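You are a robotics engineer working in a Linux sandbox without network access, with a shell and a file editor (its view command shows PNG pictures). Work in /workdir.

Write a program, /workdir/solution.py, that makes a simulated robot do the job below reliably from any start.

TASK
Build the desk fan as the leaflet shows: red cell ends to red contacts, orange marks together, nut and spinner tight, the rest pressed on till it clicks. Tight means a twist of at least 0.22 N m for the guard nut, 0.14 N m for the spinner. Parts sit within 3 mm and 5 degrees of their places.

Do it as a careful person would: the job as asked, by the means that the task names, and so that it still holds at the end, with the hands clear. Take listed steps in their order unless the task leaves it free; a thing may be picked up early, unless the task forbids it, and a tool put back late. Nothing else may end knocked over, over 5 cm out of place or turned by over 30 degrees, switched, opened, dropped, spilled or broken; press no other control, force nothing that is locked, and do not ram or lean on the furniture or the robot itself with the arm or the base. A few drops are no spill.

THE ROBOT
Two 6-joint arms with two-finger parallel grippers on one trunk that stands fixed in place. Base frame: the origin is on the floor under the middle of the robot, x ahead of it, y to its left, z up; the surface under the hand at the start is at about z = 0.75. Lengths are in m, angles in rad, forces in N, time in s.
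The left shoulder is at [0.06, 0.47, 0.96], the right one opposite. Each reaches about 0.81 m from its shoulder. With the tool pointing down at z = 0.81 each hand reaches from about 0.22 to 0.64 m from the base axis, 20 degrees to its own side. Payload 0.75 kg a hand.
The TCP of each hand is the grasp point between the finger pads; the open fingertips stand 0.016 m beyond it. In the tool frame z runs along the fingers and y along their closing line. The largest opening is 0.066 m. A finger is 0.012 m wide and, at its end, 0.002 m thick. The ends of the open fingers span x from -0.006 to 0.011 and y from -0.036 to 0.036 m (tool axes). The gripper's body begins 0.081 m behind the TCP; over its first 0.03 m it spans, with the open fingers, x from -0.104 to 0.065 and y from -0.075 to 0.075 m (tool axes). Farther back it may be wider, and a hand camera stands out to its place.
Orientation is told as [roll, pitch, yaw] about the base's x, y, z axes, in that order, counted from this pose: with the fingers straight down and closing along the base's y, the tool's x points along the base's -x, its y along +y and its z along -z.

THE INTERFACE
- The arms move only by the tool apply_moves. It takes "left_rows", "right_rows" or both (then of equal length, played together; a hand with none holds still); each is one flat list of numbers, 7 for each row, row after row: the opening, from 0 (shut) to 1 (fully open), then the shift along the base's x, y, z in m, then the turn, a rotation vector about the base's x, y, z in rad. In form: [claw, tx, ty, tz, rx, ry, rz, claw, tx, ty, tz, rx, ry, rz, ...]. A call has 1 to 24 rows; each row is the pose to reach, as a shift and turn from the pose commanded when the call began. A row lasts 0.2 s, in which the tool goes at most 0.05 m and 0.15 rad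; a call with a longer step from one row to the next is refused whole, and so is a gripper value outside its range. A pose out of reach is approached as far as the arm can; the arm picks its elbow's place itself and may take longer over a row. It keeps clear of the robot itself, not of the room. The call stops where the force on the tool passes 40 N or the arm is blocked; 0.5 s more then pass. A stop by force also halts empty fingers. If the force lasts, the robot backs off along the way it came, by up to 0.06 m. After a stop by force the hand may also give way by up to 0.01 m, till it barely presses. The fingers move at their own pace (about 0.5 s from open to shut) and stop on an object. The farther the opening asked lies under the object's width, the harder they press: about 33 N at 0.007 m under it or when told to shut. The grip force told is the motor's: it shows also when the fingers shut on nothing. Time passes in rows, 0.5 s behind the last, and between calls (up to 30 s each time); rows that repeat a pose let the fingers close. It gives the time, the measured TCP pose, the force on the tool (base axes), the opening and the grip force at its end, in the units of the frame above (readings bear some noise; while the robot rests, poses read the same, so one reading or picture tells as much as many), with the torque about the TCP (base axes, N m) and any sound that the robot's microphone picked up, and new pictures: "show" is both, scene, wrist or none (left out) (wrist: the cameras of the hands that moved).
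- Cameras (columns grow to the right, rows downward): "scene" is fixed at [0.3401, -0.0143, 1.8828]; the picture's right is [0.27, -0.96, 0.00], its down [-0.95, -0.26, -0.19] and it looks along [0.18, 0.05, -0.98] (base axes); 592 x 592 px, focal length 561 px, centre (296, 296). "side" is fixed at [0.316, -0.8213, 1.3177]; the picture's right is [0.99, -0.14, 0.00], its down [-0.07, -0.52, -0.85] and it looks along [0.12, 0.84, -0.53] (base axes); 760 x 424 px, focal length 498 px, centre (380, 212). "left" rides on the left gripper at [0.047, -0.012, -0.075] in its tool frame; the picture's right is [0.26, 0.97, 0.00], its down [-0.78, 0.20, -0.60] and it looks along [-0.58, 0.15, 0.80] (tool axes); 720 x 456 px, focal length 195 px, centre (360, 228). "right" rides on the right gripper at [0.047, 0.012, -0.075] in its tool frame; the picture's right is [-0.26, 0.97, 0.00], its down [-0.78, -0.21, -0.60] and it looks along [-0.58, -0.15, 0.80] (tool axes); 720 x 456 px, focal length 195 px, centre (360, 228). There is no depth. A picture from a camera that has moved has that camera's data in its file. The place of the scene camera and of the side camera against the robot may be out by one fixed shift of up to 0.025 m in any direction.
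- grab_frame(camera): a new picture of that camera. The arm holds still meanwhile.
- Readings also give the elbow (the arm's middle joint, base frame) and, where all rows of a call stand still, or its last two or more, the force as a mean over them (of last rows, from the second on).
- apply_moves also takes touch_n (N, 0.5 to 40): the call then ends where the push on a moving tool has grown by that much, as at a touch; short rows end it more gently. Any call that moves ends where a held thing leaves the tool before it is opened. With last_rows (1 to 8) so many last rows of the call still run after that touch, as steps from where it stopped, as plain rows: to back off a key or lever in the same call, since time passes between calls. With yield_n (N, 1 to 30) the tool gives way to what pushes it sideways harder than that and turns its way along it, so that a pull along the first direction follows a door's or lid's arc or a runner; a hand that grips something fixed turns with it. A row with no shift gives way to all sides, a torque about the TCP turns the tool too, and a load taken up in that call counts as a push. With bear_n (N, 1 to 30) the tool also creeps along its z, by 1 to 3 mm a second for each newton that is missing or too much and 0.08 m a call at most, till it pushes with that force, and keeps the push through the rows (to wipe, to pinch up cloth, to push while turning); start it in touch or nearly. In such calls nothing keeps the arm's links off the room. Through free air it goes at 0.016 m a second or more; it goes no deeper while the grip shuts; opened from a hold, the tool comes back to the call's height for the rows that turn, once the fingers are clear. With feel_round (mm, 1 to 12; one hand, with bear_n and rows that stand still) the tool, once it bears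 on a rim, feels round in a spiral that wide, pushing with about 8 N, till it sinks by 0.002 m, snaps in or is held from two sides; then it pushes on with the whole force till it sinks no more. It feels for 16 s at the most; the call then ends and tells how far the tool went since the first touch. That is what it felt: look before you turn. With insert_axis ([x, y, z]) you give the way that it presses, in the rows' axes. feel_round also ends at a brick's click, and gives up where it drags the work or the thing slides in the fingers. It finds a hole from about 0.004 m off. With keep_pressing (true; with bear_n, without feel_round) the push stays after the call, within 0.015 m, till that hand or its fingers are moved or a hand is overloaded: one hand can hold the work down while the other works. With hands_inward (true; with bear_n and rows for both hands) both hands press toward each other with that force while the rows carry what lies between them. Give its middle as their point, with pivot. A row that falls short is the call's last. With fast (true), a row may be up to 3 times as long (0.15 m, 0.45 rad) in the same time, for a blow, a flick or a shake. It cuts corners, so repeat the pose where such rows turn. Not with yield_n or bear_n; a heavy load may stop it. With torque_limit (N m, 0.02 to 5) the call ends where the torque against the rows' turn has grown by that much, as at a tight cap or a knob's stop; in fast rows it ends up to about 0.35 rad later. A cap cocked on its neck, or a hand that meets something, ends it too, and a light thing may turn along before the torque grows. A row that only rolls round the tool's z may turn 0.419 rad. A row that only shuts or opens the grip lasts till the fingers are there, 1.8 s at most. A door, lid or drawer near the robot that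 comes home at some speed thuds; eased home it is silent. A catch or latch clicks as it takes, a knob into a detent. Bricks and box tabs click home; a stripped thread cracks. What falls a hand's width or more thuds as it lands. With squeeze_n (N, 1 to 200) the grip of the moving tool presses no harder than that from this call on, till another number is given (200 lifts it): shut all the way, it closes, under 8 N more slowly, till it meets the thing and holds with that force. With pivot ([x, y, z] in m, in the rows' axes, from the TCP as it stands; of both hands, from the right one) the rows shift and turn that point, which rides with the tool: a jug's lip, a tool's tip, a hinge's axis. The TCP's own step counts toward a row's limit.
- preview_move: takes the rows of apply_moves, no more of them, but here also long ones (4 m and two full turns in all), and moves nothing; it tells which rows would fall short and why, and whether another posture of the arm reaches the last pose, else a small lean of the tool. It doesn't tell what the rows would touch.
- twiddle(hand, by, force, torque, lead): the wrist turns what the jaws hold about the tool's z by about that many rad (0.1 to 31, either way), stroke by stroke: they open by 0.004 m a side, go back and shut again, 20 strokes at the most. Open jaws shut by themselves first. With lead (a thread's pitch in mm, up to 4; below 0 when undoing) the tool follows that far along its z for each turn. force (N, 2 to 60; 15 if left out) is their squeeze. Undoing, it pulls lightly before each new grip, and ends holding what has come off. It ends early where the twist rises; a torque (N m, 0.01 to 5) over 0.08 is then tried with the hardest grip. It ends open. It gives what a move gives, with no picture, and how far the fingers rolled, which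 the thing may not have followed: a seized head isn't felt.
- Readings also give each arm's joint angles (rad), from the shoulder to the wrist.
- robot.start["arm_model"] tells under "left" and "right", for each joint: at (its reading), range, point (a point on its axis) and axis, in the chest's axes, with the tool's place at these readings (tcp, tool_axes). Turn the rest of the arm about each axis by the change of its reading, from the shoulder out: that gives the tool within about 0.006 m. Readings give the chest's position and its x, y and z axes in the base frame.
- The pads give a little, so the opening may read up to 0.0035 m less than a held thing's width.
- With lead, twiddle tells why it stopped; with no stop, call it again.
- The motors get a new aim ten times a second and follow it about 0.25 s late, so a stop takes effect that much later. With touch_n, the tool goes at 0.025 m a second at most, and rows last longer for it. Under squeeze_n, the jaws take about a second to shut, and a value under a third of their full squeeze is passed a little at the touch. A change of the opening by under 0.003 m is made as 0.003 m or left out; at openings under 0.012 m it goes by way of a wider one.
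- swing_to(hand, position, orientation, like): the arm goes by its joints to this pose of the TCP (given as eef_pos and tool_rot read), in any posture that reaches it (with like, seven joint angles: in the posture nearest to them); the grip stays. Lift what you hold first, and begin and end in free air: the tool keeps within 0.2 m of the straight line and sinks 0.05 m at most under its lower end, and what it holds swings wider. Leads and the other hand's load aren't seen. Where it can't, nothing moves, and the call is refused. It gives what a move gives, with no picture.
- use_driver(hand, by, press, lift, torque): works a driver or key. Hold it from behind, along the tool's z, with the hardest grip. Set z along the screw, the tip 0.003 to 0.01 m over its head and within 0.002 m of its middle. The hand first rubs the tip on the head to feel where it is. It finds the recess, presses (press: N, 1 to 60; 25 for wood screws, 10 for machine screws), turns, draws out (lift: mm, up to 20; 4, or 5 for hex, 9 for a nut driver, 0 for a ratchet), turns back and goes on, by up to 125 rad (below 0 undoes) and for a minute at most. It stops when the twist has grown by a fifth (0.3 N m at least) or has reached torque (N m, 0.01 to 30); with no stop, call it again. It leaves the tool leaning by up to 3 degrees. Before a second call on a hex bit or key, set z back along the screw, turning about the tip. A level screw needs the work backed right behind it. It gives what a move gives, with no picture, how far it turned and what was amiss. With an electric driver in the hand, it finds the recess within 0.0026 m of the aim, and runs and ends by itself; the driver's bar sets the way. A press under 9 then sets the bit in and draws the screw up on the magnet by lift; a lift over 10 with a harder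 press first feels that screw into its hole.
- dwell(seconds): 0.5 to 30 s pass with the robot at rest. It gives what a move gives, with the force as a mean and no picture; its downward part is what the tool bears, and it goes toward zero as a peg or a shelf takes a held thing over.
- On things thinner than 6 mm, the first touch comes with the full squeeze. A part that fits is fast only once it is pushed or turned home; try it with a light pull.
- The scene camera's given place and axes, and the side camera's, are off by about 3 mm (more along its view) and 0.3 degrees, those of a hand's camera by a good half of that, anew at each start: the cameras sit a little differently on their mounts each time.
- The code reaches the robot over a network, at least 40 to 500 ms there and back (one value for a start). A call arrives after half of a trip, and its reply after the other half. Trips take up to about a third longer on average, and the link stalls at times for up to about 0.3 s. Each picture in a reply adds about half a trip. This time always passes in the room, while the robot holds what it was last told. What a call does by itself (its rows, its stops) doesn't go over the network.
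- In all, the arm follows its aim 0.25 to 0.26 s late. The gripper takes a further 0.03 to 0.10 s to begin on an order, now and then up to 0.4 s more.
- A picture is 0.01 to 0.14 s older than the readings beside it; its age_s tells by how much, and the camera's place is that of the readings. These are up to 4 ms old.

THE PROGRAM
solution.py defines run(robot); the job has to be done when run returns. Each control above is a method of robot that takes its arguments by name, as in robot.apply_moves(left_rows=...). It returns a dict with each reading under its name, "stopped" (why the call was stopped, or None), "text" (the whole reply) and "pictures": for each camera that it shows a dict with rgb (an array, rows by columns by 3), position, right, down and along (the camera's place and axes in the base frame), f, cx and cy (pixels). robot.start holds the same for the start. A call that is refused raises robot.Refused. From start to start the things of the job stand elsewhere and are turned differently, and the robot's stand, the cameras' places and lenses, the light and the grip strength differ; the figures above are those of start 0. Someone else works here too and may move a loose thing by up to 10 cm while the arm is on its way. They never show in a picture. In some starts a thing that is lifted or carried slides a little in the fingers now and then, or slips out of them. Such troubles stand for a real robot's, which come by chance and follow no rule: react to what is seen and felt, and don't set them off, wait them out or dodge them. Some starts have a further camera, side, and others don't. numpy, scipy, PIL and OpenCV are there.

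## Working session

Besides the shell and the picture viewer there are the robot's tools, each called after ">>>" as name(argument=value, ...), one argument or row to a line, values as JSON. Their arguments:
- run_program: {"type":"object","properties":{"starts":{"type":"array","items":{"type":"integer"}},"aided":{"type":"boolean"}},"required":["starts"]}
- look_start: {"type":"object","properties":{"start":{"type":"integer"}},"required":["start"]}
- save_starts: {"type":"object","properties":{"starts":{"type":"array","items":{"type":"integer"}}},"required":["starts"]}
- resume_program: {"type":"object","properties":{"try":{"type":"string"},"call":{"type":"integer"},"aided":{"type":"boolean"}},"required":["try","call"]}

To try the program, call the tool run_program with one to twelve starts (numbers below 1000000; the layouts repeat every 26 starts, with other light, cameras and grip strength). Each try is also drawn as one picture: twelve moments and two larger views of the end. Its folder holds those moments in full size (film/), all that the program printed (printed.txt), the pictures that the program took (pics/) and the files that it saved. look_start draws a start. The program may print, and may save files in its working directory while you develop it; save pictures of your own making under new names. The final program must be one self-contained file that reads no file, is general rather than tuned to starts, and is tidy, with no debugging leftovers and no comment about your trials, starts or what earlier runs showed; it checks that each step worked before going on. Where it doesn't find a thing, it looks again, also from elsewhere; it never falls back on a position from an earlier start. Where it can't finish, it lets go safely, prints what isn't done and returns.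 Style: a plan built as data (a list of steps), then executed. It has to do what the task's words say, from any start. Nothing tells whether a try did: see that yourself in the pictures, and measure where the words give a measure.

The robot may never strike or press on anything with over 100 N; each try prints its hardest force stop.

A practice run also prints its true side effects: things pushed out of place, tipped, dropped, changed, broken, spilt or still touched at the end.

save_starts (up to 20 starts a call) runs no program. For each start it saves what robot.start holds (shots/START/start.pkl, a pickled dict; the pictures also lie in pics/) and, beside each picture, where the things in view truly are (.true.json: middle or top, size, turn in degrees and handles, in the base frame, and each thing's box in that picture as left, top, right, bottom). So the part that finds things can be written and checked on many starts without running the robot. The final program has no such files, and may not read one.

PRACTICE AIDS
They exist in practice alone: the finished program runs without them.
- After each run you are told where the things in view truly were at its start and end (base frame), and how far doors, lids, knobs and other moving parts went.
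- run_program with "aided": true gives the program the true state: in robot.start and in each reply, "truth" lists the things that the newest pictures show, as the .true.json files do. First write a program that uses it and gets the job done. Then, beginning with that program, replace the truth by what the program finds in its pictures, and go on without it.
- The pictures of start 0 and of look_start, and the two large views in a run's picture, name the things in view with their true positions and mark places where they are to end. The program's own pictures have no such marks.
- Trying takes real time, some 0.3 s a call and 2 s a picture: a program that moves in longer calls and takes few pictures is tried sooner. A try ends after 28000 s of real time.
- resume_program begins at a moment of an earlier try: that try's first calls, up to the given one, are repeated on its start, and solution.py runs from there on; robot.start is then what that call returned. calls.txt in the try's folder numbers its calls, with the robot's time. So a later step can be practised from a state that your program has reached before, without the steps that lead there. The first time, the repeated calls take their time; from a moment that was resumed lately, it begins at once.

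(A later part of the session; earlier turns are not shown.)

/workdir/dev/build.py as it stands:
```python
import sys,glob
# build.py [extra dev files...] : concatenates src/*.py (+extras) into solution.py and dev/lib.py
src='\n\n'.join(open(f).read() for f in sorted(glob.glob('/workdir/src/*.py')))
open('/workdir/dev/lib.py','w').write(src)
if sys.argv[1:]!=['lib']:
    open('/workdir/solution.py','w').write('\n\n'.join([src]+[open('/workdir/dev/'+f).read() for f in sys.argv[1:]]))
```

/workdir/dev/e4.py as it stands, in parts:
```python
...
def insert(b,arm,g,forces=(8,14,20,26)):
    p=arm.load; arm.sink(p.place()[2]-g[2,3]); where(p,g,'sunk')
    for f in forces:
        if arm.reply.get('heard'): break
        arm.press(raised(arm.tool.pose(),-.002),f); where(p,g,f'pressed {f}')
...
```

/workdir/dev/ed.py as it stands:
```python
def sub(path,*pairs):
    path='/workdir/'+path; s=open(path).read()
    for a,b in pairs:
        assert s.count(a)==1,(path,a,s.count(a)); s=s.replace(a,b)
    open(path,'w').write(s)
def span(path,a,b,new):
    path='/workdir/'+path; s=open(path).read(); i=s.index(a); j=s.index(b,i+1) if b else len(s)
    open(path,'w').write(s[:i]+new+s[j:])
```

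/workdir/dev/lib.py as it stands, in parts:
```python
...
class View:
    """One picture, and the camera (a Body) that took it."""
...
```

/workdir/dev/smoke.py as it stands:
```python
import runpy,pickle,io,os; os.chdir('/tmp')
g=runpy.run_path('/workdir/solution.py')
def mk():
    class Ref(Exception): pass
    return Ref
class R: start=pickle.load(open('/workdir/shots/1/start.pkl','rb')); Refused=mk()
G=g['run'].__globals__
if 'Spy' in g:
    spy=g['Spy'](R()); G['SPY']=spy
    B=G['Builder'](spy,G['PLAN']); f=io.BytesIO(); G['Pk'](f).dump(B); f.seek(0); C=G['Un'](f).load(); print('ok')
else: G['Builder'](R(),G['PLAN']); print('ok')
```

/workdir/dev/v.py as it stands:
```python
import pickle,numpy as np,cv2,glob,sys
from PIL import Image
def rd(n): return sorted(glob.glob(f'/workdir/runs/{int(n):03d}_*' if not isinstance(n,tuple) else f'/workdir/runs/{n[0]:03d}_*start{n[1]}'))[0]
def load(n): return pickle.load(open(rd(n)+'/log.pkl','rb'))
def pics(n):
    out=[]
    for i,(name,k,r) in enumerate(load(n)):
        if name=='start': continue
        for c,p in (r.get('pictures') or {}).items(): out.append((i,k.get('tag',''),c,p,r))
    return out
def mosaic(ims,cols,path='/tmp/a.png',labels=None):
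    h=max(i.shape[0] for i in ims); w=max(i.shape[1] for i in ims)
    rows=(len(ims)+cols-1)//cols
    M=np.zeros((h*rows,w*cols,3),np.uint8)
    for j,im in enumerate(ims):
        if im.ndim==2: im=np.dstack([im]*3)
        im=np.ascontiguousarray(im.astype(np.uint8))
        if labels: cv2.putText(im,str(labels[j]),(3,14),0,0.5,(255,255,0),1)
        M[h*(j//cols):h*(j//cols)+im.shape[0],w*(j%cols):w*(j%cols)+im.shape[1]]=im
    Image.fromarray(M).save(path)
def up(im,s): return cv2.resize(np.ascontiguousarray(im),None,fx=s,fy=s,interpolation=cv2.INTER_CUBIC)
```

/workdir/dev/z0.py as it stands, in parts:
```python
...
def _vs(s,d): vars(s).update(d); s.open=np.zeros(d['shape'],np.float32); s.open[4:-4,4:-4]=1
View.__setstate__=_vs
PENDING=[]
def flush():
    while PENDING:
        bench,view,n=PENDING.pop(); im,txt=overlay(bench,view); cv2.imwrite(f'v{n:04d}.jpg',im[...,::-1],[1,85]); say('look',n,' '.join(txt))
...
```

```bash
cd /workdir && cat src/f_find.py; grep -l "AttributeError" runs/05[0-4]*/log.txt; git -C /workdir log 2>/dev/null | head; ls -la dev/z0.py dev/zz.py src/
```

```text
# ---------------------------------------------------------------- finding parts in a picture

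LIKE_ENOUGH = 0.6
GRID = 3 * MM
MAP = np.stack(np.meshgrid(np.arange(0.12, 0.92, GRID), np.arange(-0.72, 0.72, GRID), indexing="ij"), -1)


def from_above(view, image, z):
    """What an image shows of the level z, laid out as MAP."""
    return view.sample(image * view.open, view.project(np.insert(MAP, 2, z, axis=-1)))


def blobs(view, shape, perched, count=7):
    """Pixels with a patch of the shape's colour and size, on the table or on other parts, the likeliest first."""
    level = TABLE + max(shape.middle, 8 * MM) + 30 * MM * perched
    paint = view.paint("any" if shape is BASE else shape.paint)
    chart = from_above(view, paint * (1 if perched else view.unexplained), level)
    ground = from_above(view, 1 - view.unexplained if perched else view.paint("green"), level)
    size = (shape.radius + min(shape.extent, 2 * shape.radius)) / 2 / GRID
    inner, outer = (cv2.GaussianBlur(chart, (0, 0), share * size) for share in (0.6, 0.95))
    response = (inner - outer) * cv2.GaussianBlur(ground, (0, 0), 1.5 * size)
    peaks = (response >= cv2.dilate(response, np.ones((9, 9)))) & (response > 0.008)
    return view.project(np.insert(MAP[peaks][np.argsort(-response[peaks])[:count]], 2, level, axis=1))


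def halo(pixels, margin):
    """Pixels all round the given ones, at this margin."""
    hull = cv2.convexHull(np.float32(pixels[:, None] + circle(margin, 0, 8)[:, :2]).reshape(-1, 2))[:, 0]
    hull = np.vstack([hull, hull[:1]])
    way = np.r_[0, np.cumsum(length(np.diff(hull, axis=0)))]
    return np.stack([np.interp(np.linspace(0, way[-1], 40), way, values) for values in hull.T], -1)


@dataclass
class Guess:
    """A pose that a part may have, and how much the picture looks like it: about 0 to 1, less its handicap."""
    shape: Shape
    frame: np.ndarray
    score: float = 0.0
    handicap: float = 0.0

    def pose(self):
        return self.frame

    def middle(self):
        return moved(self.frame, self.shape.middle * UP)

    def turned(self, angle):
        turn = pose(self.middle(), angle * UP) @ pose(-self.middle())
        return Guess(self.shape, turn @ self.frame, 0.0, self.handicap)

    def improved(self, view, others, reach=0.0, steps=1):
        """The best guess among this one's shifts on a level grid."""
        shape, eye = self.shape, view.eye()
        shifts = np.stack(np.meshgrid(*[np.linspace(-reach, reach, steps)] * 2), -1).reshape(-1, 2)

        def shifted(points):
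            return view.project(points) + np.einsum("nij,sj->sni", view.flow(points)[:, :, :2], shifts)

        def mean(values, pixels):
            shown = view.sample(view.open, pixels)
            return (values * shown).sum(1) / np.maximum(shown.sum(1), 0.5 * shown.shape[1])

        def painted(name, pixels):
            return mean(view.sample(view.paint(name), pixels), pixels)

        outline, filling = Outline(view, self, others), moved(self.frame, shape.filling)
        filling = filling[~hidden_by(others, filling, eye)]
        if min(len(outline.points), len(filling)) < 10:
            return Guess(shape, self.frame)
        edges, inside = shifted(moved(self.frame, outline.points)), shifted(filling)
        around = halo(view.project(moved(self.frame, shape.cloud)), 2.5) + (inside - view.project(filling))[:, :1]
        fits = view.edginess(edges, outline.project()[1], 0.7)
        fit, inner = mean(fits, edges), length(outline.points[:, :2]) < 0.75 * shape.radius
        if self.frame[2, 2] < -0.5 and inner.any():
            fit += 0.5 * (fits[:, inner].mean(1) - 0.35)
        colour = painted(shape.paint, inside)
        spill = mean(view.sample(view.paint("any"), around) * view.sample(view.unexplained, around), around)
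        marks = [painted(name, shifted(moved(self.frame, [np.multiply(point, MM)]))) for *point, name in shape.marks]
        score = (0.65 * fit + 0.15 * (colour + painted("any", inside)) + 0.2 * np.mean(marks or [colour], 0)
                 - 0.4 * spill)
        return Guess(shape, pose((*shifts[score.argmax()], 0)) @ self.frame, score.max() - self.handicap, self.handicap)


def attitudes(shape, fallen):
    """The ways, as (tilt, direction), in which a part may lie on the table."""
    ways = [] if shape is CELL else [(0, direction) for direction in range(0, shape.period, 6)]
    if shape is CELL or fallen and shape.small:
        ways += [(90, direction) for direction in range(0, 360, 10)]
    if fallen and shape in (WHEEL, SPINNER, CAP):
        ways += [(180, direction) for direction in range(0, shape.period, 12)]
    return np.array(ways) * DEG


def best_of(guesses, count=1):
    return sorted(guesses, key=lambda guess: -guess.score)[:count]


def landings(view, pixel, shape, way, carriers):
    """Guesses that the shape lies this way on the pixel's ray: on the carriers or, if none are given, on the table."""
    level = Guess(shape, shape.resting(0, 0, *way)).middle()[2]
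    guess = Guess(shape, shape.resting(*view.on_level(pixel, level)[:2], *way))
    if not carriers:
        return [guess]
    ray = (view.eye() - guess.middle()) / (view.eye()[2] - level)
    heights = np.arange(0, min(0.22, view.eye()[2] - level - 0.05), 2 * MM)
    points = moved(guess.frame, shape.filling) + np.outer(heights, ray)[:, None]
    touching = heights == 0
    for other in carriers:
        if length(np.cross(other.place() - view.eye(), ray)) < (other.shape.extent + shape.extent) * length(ray):
            touching |= other.shape.gap(moved(inverse(other.pose()), points)).min(1) < 2 * MM
    return [Guess(shape, pose(height * ray) @ guess.frame, handicap=0.15)
            for height in heights[touching][-1] - np.array([0, 5, 10]) * MM if height > 0]


def sightings(view, shape, others, fallen, perched=False):
    """The best guess for each patch of the picture that might be the part."""
    def tried(pixel, ways, reach):
        for way in ways:
            for guess in landings(view, pixel, shape, way, others if perched else []):
                yield guess.improved(view, others, reach * MM, reach + 1)

    found, ways = [], attitudes(shape, fallen)
    for pixel in blobs(view, shape, perched):
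        if not shape.small or fallen and shape.extent > 30 * MM:
            rough = best_of(tried(pixel, ways[::1 if shape.small else max(1, len(ways) // 6)], 24))
            if not rough or rough[0].score < 0.35:
                continue
            pixel = view.project(rough[0].middle())
        found += best_of(guess.turned(angle * DEG).improved(view, others, 2 * MM, 9)
                         for guess in best_of(tried(pixel, ways, 8), 4) for angle in (0, -3, 3))
    if fallen and shape.small and not perched:
        found += sightings(view.without(others), shape, others, fallen, perched=True)
    return best_of(found, len(found))


def share_out(view, candidates):
    """Gives each part one of its guesses, so that no two take the same patch and the scores add up best."""
    patches, best = [], {}
    for row, guesses in enumerate(candidates.values()):
        for guess in (guess for guess in guesses if guess.score > LIKE_ENOUGH):
            place = view.on_level(view.project(guess.middle()), TABLE)
            patches.append(place)
            column = np.argmax(length(np.array(patches) - place) < max(guess.shape.radius, 22 * MM))
            best.setdefault((row, column), guess)
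    scores = np.zeros((len(candidates), len(patches)))
    for pair, guess in best.items():
        scores[pair] = guess.score - 0.4
    pairs = zip(*linear_sum_assignment(scores, maximize=True))
    return [(list(candidates)[pair[0]], best[pair]) for pair in pairs if pair in best]
-rw-r--r-- 1 agent agent 9894 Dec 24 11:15 dev/z0.py
-rw-r--r-- 1 agent agent 2231 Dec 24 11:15 dev/zz.py

src/:
total 128
drwxr-xr-x 2 agent agent  4096 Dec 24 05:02 .
drwxr-xr-x 8 agent agent  4096 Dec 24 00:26 ..
-rw-r--r-- 1 agent agent  3104 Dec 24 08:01 a_head.py
-rw-r--r-- 1 agent agent 12580 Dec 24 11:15 b_shapes.py
-rw-r--r-- 1 agent agent  9256 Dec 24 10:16 c_view.py
-rw-r--r-- 1 agent agent  6752 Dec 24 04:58 d_belief.py
-rw-r--r-- 1 agent agent 14329 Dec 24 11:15 e_arm.py
-rw-r--r-- 1 agent agent  7718 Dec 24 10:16 f_find.py
-rw-r--r-- 1 agent agent 16470 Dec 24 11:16 g_bench.py
-rw-r--r-- 1 agent agent  8130 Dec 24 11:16 h_plan.py
-rw-r--r-- 1 agent agent 26652 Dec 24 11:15 i_skills.py
```

```bash
cd /workdir && python - <<'E'
import sys; sys.path.insert(0,'dev')
from ed import *
sub('dev/z0.py',("View.__setstate__=_vs\n","View.__setstate__=_vs\ndef _vc(s): o=View.__new__(View); vars(o).update(vars(s)); return o\nView.__copy__=_vc\n"))
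E
dev/S 055_start208 'nut' | tr '|' '\n' | tail -40; for s in 201 202 203 205 206 207 209 210 211 212; do echo $s $(grep -c '@.* mark' runs/055_start$s/log.txt) $(grep '@.* mark' runs/055_start$s/log.txt | tr '\n' ' '); done
```

```text
## 055_start208: 322 == guard nut t=577
323 take nut r 2.5 38/8/0/-2 > 54/8/0/2
343 refit nut 0.48 138 [-1.5 -2.6 1.6 -12.2 6. -0.] vs truth 
345 TROUBLE the guard nut does not go on
201 0
202 0
203 0
205 0
206 0
207 0
209 0
210 1 @ 429 mark base -12.1
211 0
212 0
```

```bash
cd /workdir && dev/R 055_start208 332 346 | cut -c1-230; echo; dev/R 055_start210 420 436 | cut -c1-200; dev/M 055_start208 334 343 
```

```text
332 swing_to -> p=[382.1,-288.1,768.5] F=[2.4,1.3,4.5] Mz=-0.01 w=52.6 g=0.1 
333 r=(1,[0,0,0,0,0,0,0]) squeeze_n=200 -> p=[382,-288.3,767.7] F=[2.4,2.3,7.3] Mz=-0.08 w=38.8 g=33.3 
334 r=(3,[0,5.7,4.3,41.4,0.6,-1.6,-0.1]) -> p=[381.1,-288.9,796.9] F=[-1.4,0.3,-7.9] Mz=-0.04 w=38.8 g=32.8 
 # tool moved [0.4 0.8 0.7 0.1 0. -0. ]
 # refit nut 0.64 171 [0.1 0. 0. 0.8 -0.7 0. ] vs truth 
 # look 335 nut:64 dome:63
336 r=(21,[0,-48.8,267.5,165,-2.5,0.7,22.3]) -> p=[339,-18.8,967.1] F=[-10.5,-18.3,-4.4] Mz=0.03 w=38.8 g=33.0 
 # tool moved [-0.1 0.9 -0.6 0.1 0.2 -0.1]
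 # refit nut 0.45 171 [-0.1 -0.3 0. -0.6 0.4 -0. ] vs truth 
 # refit base 0.73 333 [0.2 1.1 0. 0. 0. 0. ] vs truth 
 # look 337 pod:47 deep:75 nut:45 prop:96 spinner:58 dome:76
338 swing_to -> p=[335.2,-13.9,930.3] F=[11.9,20.3,-0.5] Mz=0.0 w=38.8 g=33.0 
339 swing_to -> p=[337.3,-15.5,920.7] F=[1.5,2.4,4.8] Mz=-0.02 w=38.8 g=33.0 
340 swing_to -> p=[339.4,-17.2,911.7] F=[1.3,1.9,4] Mz=-0.03 w=38.8 g=33.1 
 # settled [-0.5 0.7 0.1 -0.1 -0.2 -0.2]
341 swing_to -> p=[340.5,-17,905.3] F=[3,5.9,13.3] Mz=-0.06 w=38.8 g=32.9 
342 swing_to -> p=[341.2,-17.1,901.4] F=[1.2,1.9,13.6] Mz=-0.03 w=38.8 g=32.8 
 # tool moved [-0.4 1. -0.5 0.1 0. -0. ]
 @ 343 refit nut 0.48 138 [-1.5 -2.6 1.6 -12.2 6. -0. ] vs truth 
 # look 343 pod:17 deep:54 nut:48 dome:69
344 r=(2,[0,-0.1,5.2,48,2.2,-1.3,-0.2]) -> p=[340.9,-16.9,921] F=[4.5,6.2,-4.5] Mz=-0.01 w=38.8 g=33.3 
 # tool moved [-0.1 0.8 1. 0.1 -0.1 -0. ]
 # refit base 0.68 304 [0.1 0.2 0. -0.1 -0.1 0. ] vs truth 
 @ 345 refit base 0.15 268 [-0.3 -0.6 21.1 -0.2 0.1 -0.1] vs truth 
 @ 345 TROUBLE the guard nut does not go on
 # look 345 pod:41 deep:64 nut:36 spinner:27 dome:78
346 r=(3,[0,0,0,0,0,0,0]) -> p=[341,-16.5,923.1] F=[4.8,7.4,-3.8] Mz=-0.02 w=38.8 g=32.7 

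 @ 420 take prop r 0.0 44/0/0/5 > 52/0/0/2
 # look 420 base:85 lid:87 deep:77 prop:93 spinner:80 dome:94 cap:94
421 r=(24,[66,184.5,-441.6,13,4.3,3.3,-147.4]) -> p=[487.7,-465.3,957.2] F=[12.3,0.1,-1.2] Mz=0.04 w=65.9 g=0.2 
422 r=(9,[66,0.9,-0.7,-149.1,-0.2,1.6,-0.1]) -> p=[486.8,-465.8,817.7] F=[1.2,1,4.7] Mz=-0.03 w=65.9 g=0.0 
 # tool moved [0.1 -0. -0.3 -0. 0. 0.1]
 @ 423 refit prop -0.01 347 [-0. -0. 0. 0. -0. -0.] vs truth 
 @ 423 TROUBLE the propeller is not where it was
 # look 423 dome:55
424 r=(3,[66,2.6,0.6,6.3,0.1,-0.7,0.3]) -> p=[486,-466,817.3] F=[-2.1,0.7,-1.2] Mz=0.02 w=65.9 g=0.1 
425 r=(1,[66,0,0,0,0,0,0]) -> p=[486.1,-466,817.4] F=[-0.6,0,-1] Mz=0.03 w=65.9 g=0.2 
426 r=(5,[66,0.7,0.1,58.1,-0,-0.9,0.2]) -> p=[485.1,-466.7,866.4] F=[-0.3,1,-8.2] Mz=0.06 w=65.9 g=0.0 
427 r=(24,[66,-302.3,258,142.2,-0.4,0.7,63.7]) -> p=[192,-206.2,1021.5] F=[4.7,9.5,1.4] Mz=-0.01 w=65.9 g=0.2 
428 r=(11,[66,-137.7,-25.3,-2,-0.7,0.2,28.1]) -> p=[53.6,-231.6,1020.5] F=[-0.3,10.3,3.3] Mz=-0.04 w=65.9 g=0.1 
 @ 429 mark base -12.1
 @ 429 refit base 0.77 542 [1.2 0.4 -0. 0. -0. -13.2] vs truth 
 # refit base 0.77 542 [-0. -0. 0. 0. 0. -0.2] vs truth 
 @ 429 adopt prop 0.98 [455. -509.3 750. ] tilt 0 []
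 @ 429 overview missing ['prop'] -> []
 # look 429 base:78 lid:95 pod:41 deep:75 nut:69 prop:94 spinner:80 dome:94 cap:94
430 r=(24,[66,360.4,-172.8,0.9,-0.2,-0.4,-77.1]) -> p=[410.7,-404.7,1020.2] F=[-10.2,-2.1,-5.3] Mz=-0.03 w=65.9 g=0.1 
431 r=(16,[66,31.4,-112.2,-187.5,-0,0.2,-16.9]) -> p=[443.6,-517.7,836.4] F=[2.7,0.1,5.2] Mz=-0.03 w=65.9 g=0.0 
 # tool moved [0.2 0.1 -0.4 0. 0. 0.1]
 # refit prop 0.94 311 [-0.1 -0.3 -0.1 -0. -0. 0. ] vs truth 
 @ 432 take prop r 0.1 40/0/0/38 > 52/0/0/-4
 # look 432 prop:94
433 r=(12,[66,1.6,-0.6,-18.9,1,-0,-38.4]) -> p=[444.3,-517.9,818] F=[1.2,-0.9,5] Mz=0.1 w=65.9 g=0.1 
 # tool moved [-0.6 -0.6 -0.6 -0. 0.1 0.1]
 # refit prop 0.93 351 [-0.3 -0.3 -0. -0. -0. -0. ] vs truth 
 # look 434 prop:93
435 r=(1,[50,0,0,0,0,0,0]) -> p=[442.1,-517.4,815.3] F=[-0.5,0.9,0.8] Mz=0.04 w=49.6 g=0.1 
436 swing_to -> p=[451.1,-523.9,804.6] F=[-8.9,1,2.6] Mz=-0.06 w=49.6 g=0.1 [ WARN:0@0.036] global loadsave.cpp:275 findDecoder imread_('/workdir/runs/055_start208/v0334.jpg'): can't open/read file: check file path/integrity
Traceback (most recent call last):
  File "/workdir/dev/M", line 7, in <module>
    im=cv2.imread(f"{d}/v{int(n.lstrip('f')):04d}.jpg")[...,::-1]
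       ~~~~~~~~~~~~~~~~~~~~~~~~~~~~~~~~~~~~~~~~~~~~~~~~^^^^^^^^^^
TypeError: 'NoneType' object is not subscriptable
```

```bash
cd /workdir && cat dev/M; dev/M 055_start208 335 337 343 345; dev/R 055_start208 346 358 | cut -c1-200
```

```text
#!/usr/bin/env python
# M run n1 n2 ... : mosaic of look overlays (centre crop; 'f' prefix = full)
import sys,glob,cv2; sys.path.insert(0,'/workdir/dev'); from v import mosaic
d=sorted(glob.glob('/workdir/runs/'+sys.argv[1].replace('-','')+('' if '_' in sys.argv[1] else '*')))[-1]; ims=[]
ns=sys.argv[2:] or [f[-8:-4] for f in sorted(glob.glob(d+'/v*.jpg'))][-6:]
for n in ns:
    im=cv2.imread(f"{d}/v{int(n.lstrip('f')):04d}.jpg")[...,::-1]
    ims.append(im[270:830,370:1070] if n[0]!='f' and im.shape[1]==1440 else cv2.resize(im,None,fx=700/im.shape[1],fy=700/im.shape[1],interpolation=cv2.INTER_AREA) if len(ns)>1 else im)
mosaic(ims,2 if len(ims) in(2,4) else min(3,len(ims)),labels=ns)
346 r=(3,[0,0,0,0,0,0,0]) -> p=[341,-16.5,923.1] F=[4.8,7.4,-3.8] Mz=-0.02 w=38.8 g=32.7 
347 r=(4,[0,-2.3,-1.2,42.2,-0,0,-0.1]) -> p=[339.7,-17.2,962.5] F=[0.9,1.5,-6.7] Mz=-0.01 w=38.8 g=32.5 
348 r=(21,[0,150.9,-172.8,-183.4,9.5,-6.9,-24.9]) -> p=[490.3,-188.5,801.2] F=[2.2,1.3,3.5] Mz=-0.08 w=38.8 g=32.7 
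349 r=(2,[0,1.6,-1,-12,-0,-0.4,-0.2]) -> p=[490.7,-188,789.5] F=[2.5,2,4.4] Mz=-0.07 w=38.8 g=32.5 
350 r=(5,[0,-3.4,3.8,-22.7,0.3,0.6,0.7]) touch_n=12 -> p=[487.7,-185.9,766.2] F=[-0.5,0.5,3.6] Mz=0.06 w=38.8 g=32.8 
351 swing_to -> p=[487.8,-185.3,764.5] F=[-0.9,-0.7,7.5] Mz=-0.01 w=38.8 g=33.0 
352 r=(3,[0,4.4,2.7,9.6,0.4,-0.9,0.1]) -> p=[487.8,-185,764.4] F=[-0.6,0,-2.1] Mz=0.05 w=38.8 g=32.8 
353 r=(1,[53,0,0,0,0,0,0]) -> p=[488.6,-185,764.9] F=[4.9,3.9,-1] Mz=-0.06 w=52.7 g=0.0 
354 r=(4,[53,2.4,3.2,47.6,0.8,-1,0.1]) -> p=[487.9,-185.2,801.9] F=[0.2,-0.8,-7.9] Mz=0.06 w=52.7 g=0.1 
355 r=(1,[66,0,0,0,0,0,0]) -> p=[487.5,-184.2,802.3] F=[3,2.6,0.2] Mz=0.04 w=65.8 g=0.0 
356 r=(24,[66,-389.9,-39.5,196.9,-19.5,10.6,49.4]) -> p=[107,-215.2,1016.8] F=[2.3,9.8,1.5] Mz=0.03 w=65.8 g=0.0 
357 r=(5,[66,-27.3,-28.5,-0.5,-2.5,0.3,6.3]) -> p=[80,-244.6,1017.3] F=[1.9,9.6,1.8] Mz=0.0 w=65.8 g=0.1 
Traceback (most recent call last):
 File "solution.py",line 2332,in run
 try: _run(SPY)
 ~~~~^^^^^
 File "solution.py",line 2176,in run
 while steps and builder.carry_out(steps[0]):
 ~~~~~~~~~~~~~~~~~^^^^^^^^^^
 File "solution.py",line 2248,in g
 r=f(*a,**k)
 File "solution.py",line 2128,in carry_out
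 self.locate(step)
 ~~~~~~~~~~~^^^^^^
 File "solution.py",line 2109,in locate
 self.bench.need(self.base)
 ~~~~~~~~~~~~~~~^^^^^^^^^^^
 File "solution.py",line 1388,in need
 self.overview()
 ~~~~~~~~~~~~~^^
 File "solution.py",line 2248,in g
 r=f(*a,**k)
 File "solution.py",line 1324,in overview
 self.pick_out(view,self.missing(),fallen)
 ~~~~~~~~~~~~~^^^^^^^^^^^^^^^^^^^^^^^^^^^^^^
 File "solution.py",line 1298,in pick_out
 candidates = {part: self.sightings(view,part,fallen) for part in parts if part.shape.small == small}
 ~~~~~~~~~~~~~~^^^^^^^^^^^^^^^^^^^^
 File "solution.py",line 1291,in sightings
 return [guess for guess in sightings(view,part.shape,self.known(),fallen)
 ~~~~~~~~~^^^^^^^^^^^^^^^^^^^^^^^^^^^^^^^^^^^^^^^^
 File "solution.py",line 1116,in sightings
 found += sightings(view.without(others),shape,others,fallen,perched=True)
 ~~~~~~~~~^^^^^^^^^^^^^^^^^^^^^^^^^^^^^^^^^^^^^^^^^^^^^^^^^^^^^^^^^^^
 File "solution.py",line 1107,in sightings
 for pixel in blobs(view,shape,perched):
 ~~~~~^^^^^^^^^^^^^^^^^^^^^^
 File "solution.py",line 999,in blobs
 paint = view.paint("any" if shape is BASE else shape.paint)
 File "solution.py",line 416,in paint
 if not self.paints:
 ^^^^^^^^^^^
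AttributeError: 'View' object has no attribute 'paints'. Did you mean: 'paint'?

 # look 358 pod:75 deep:85 prop:90 spinner:82 dome:87 cap:92
```

View /tmp/a.png

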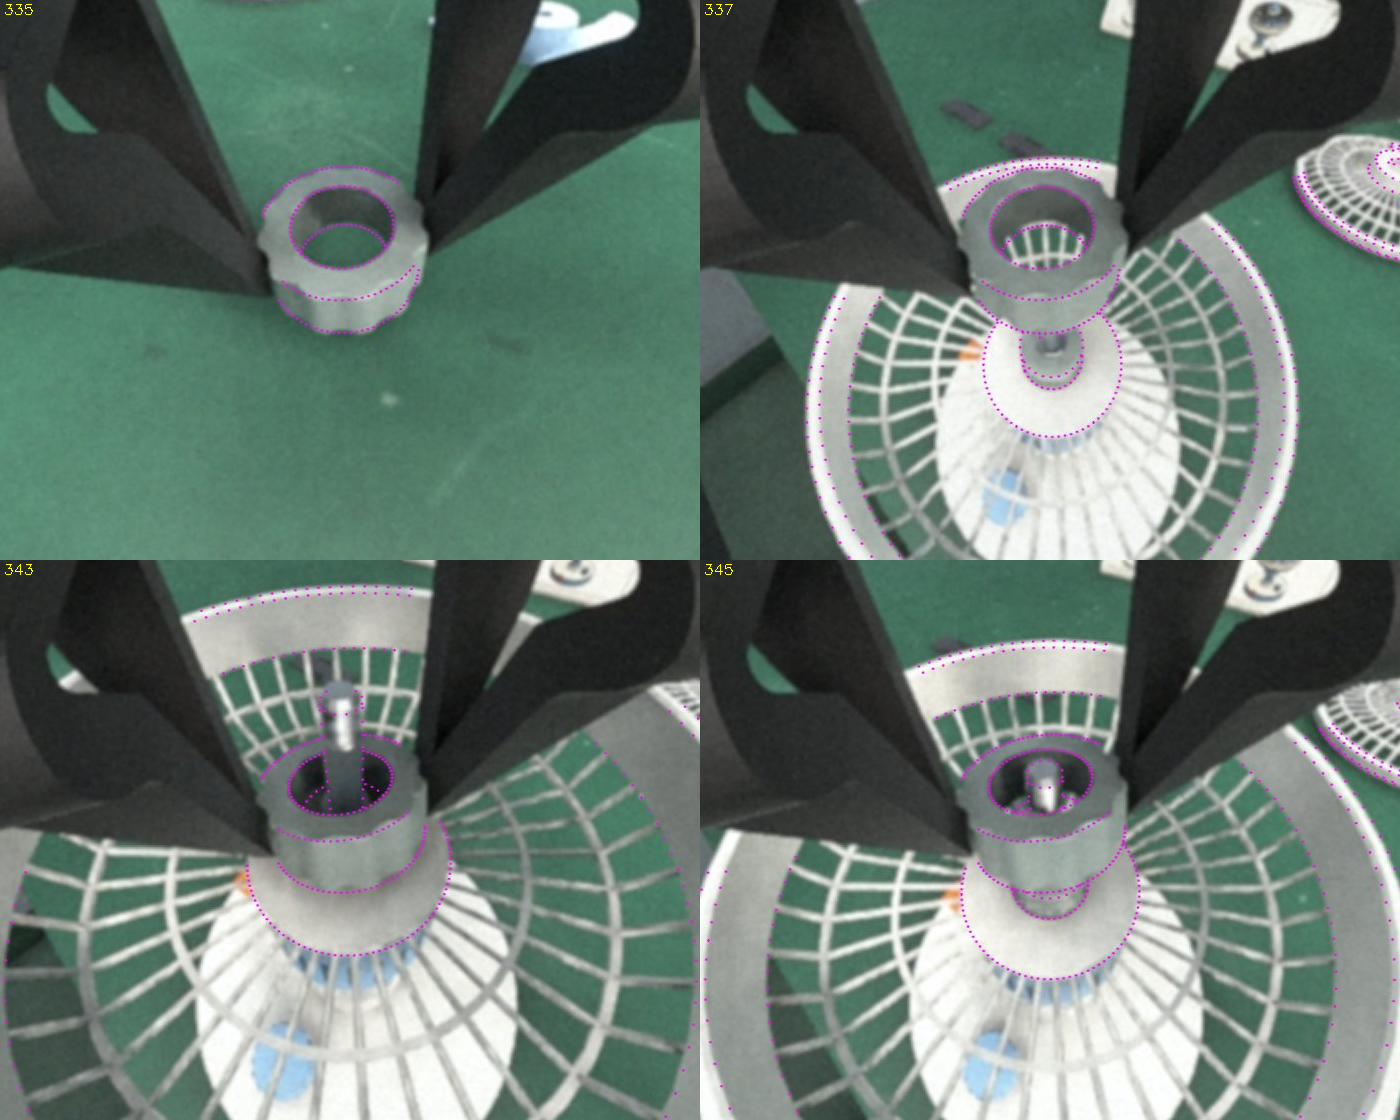

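```bash
cd /workdir && python dev/build.py z0.py && python dev/smoke.py
```

```text
ok
```

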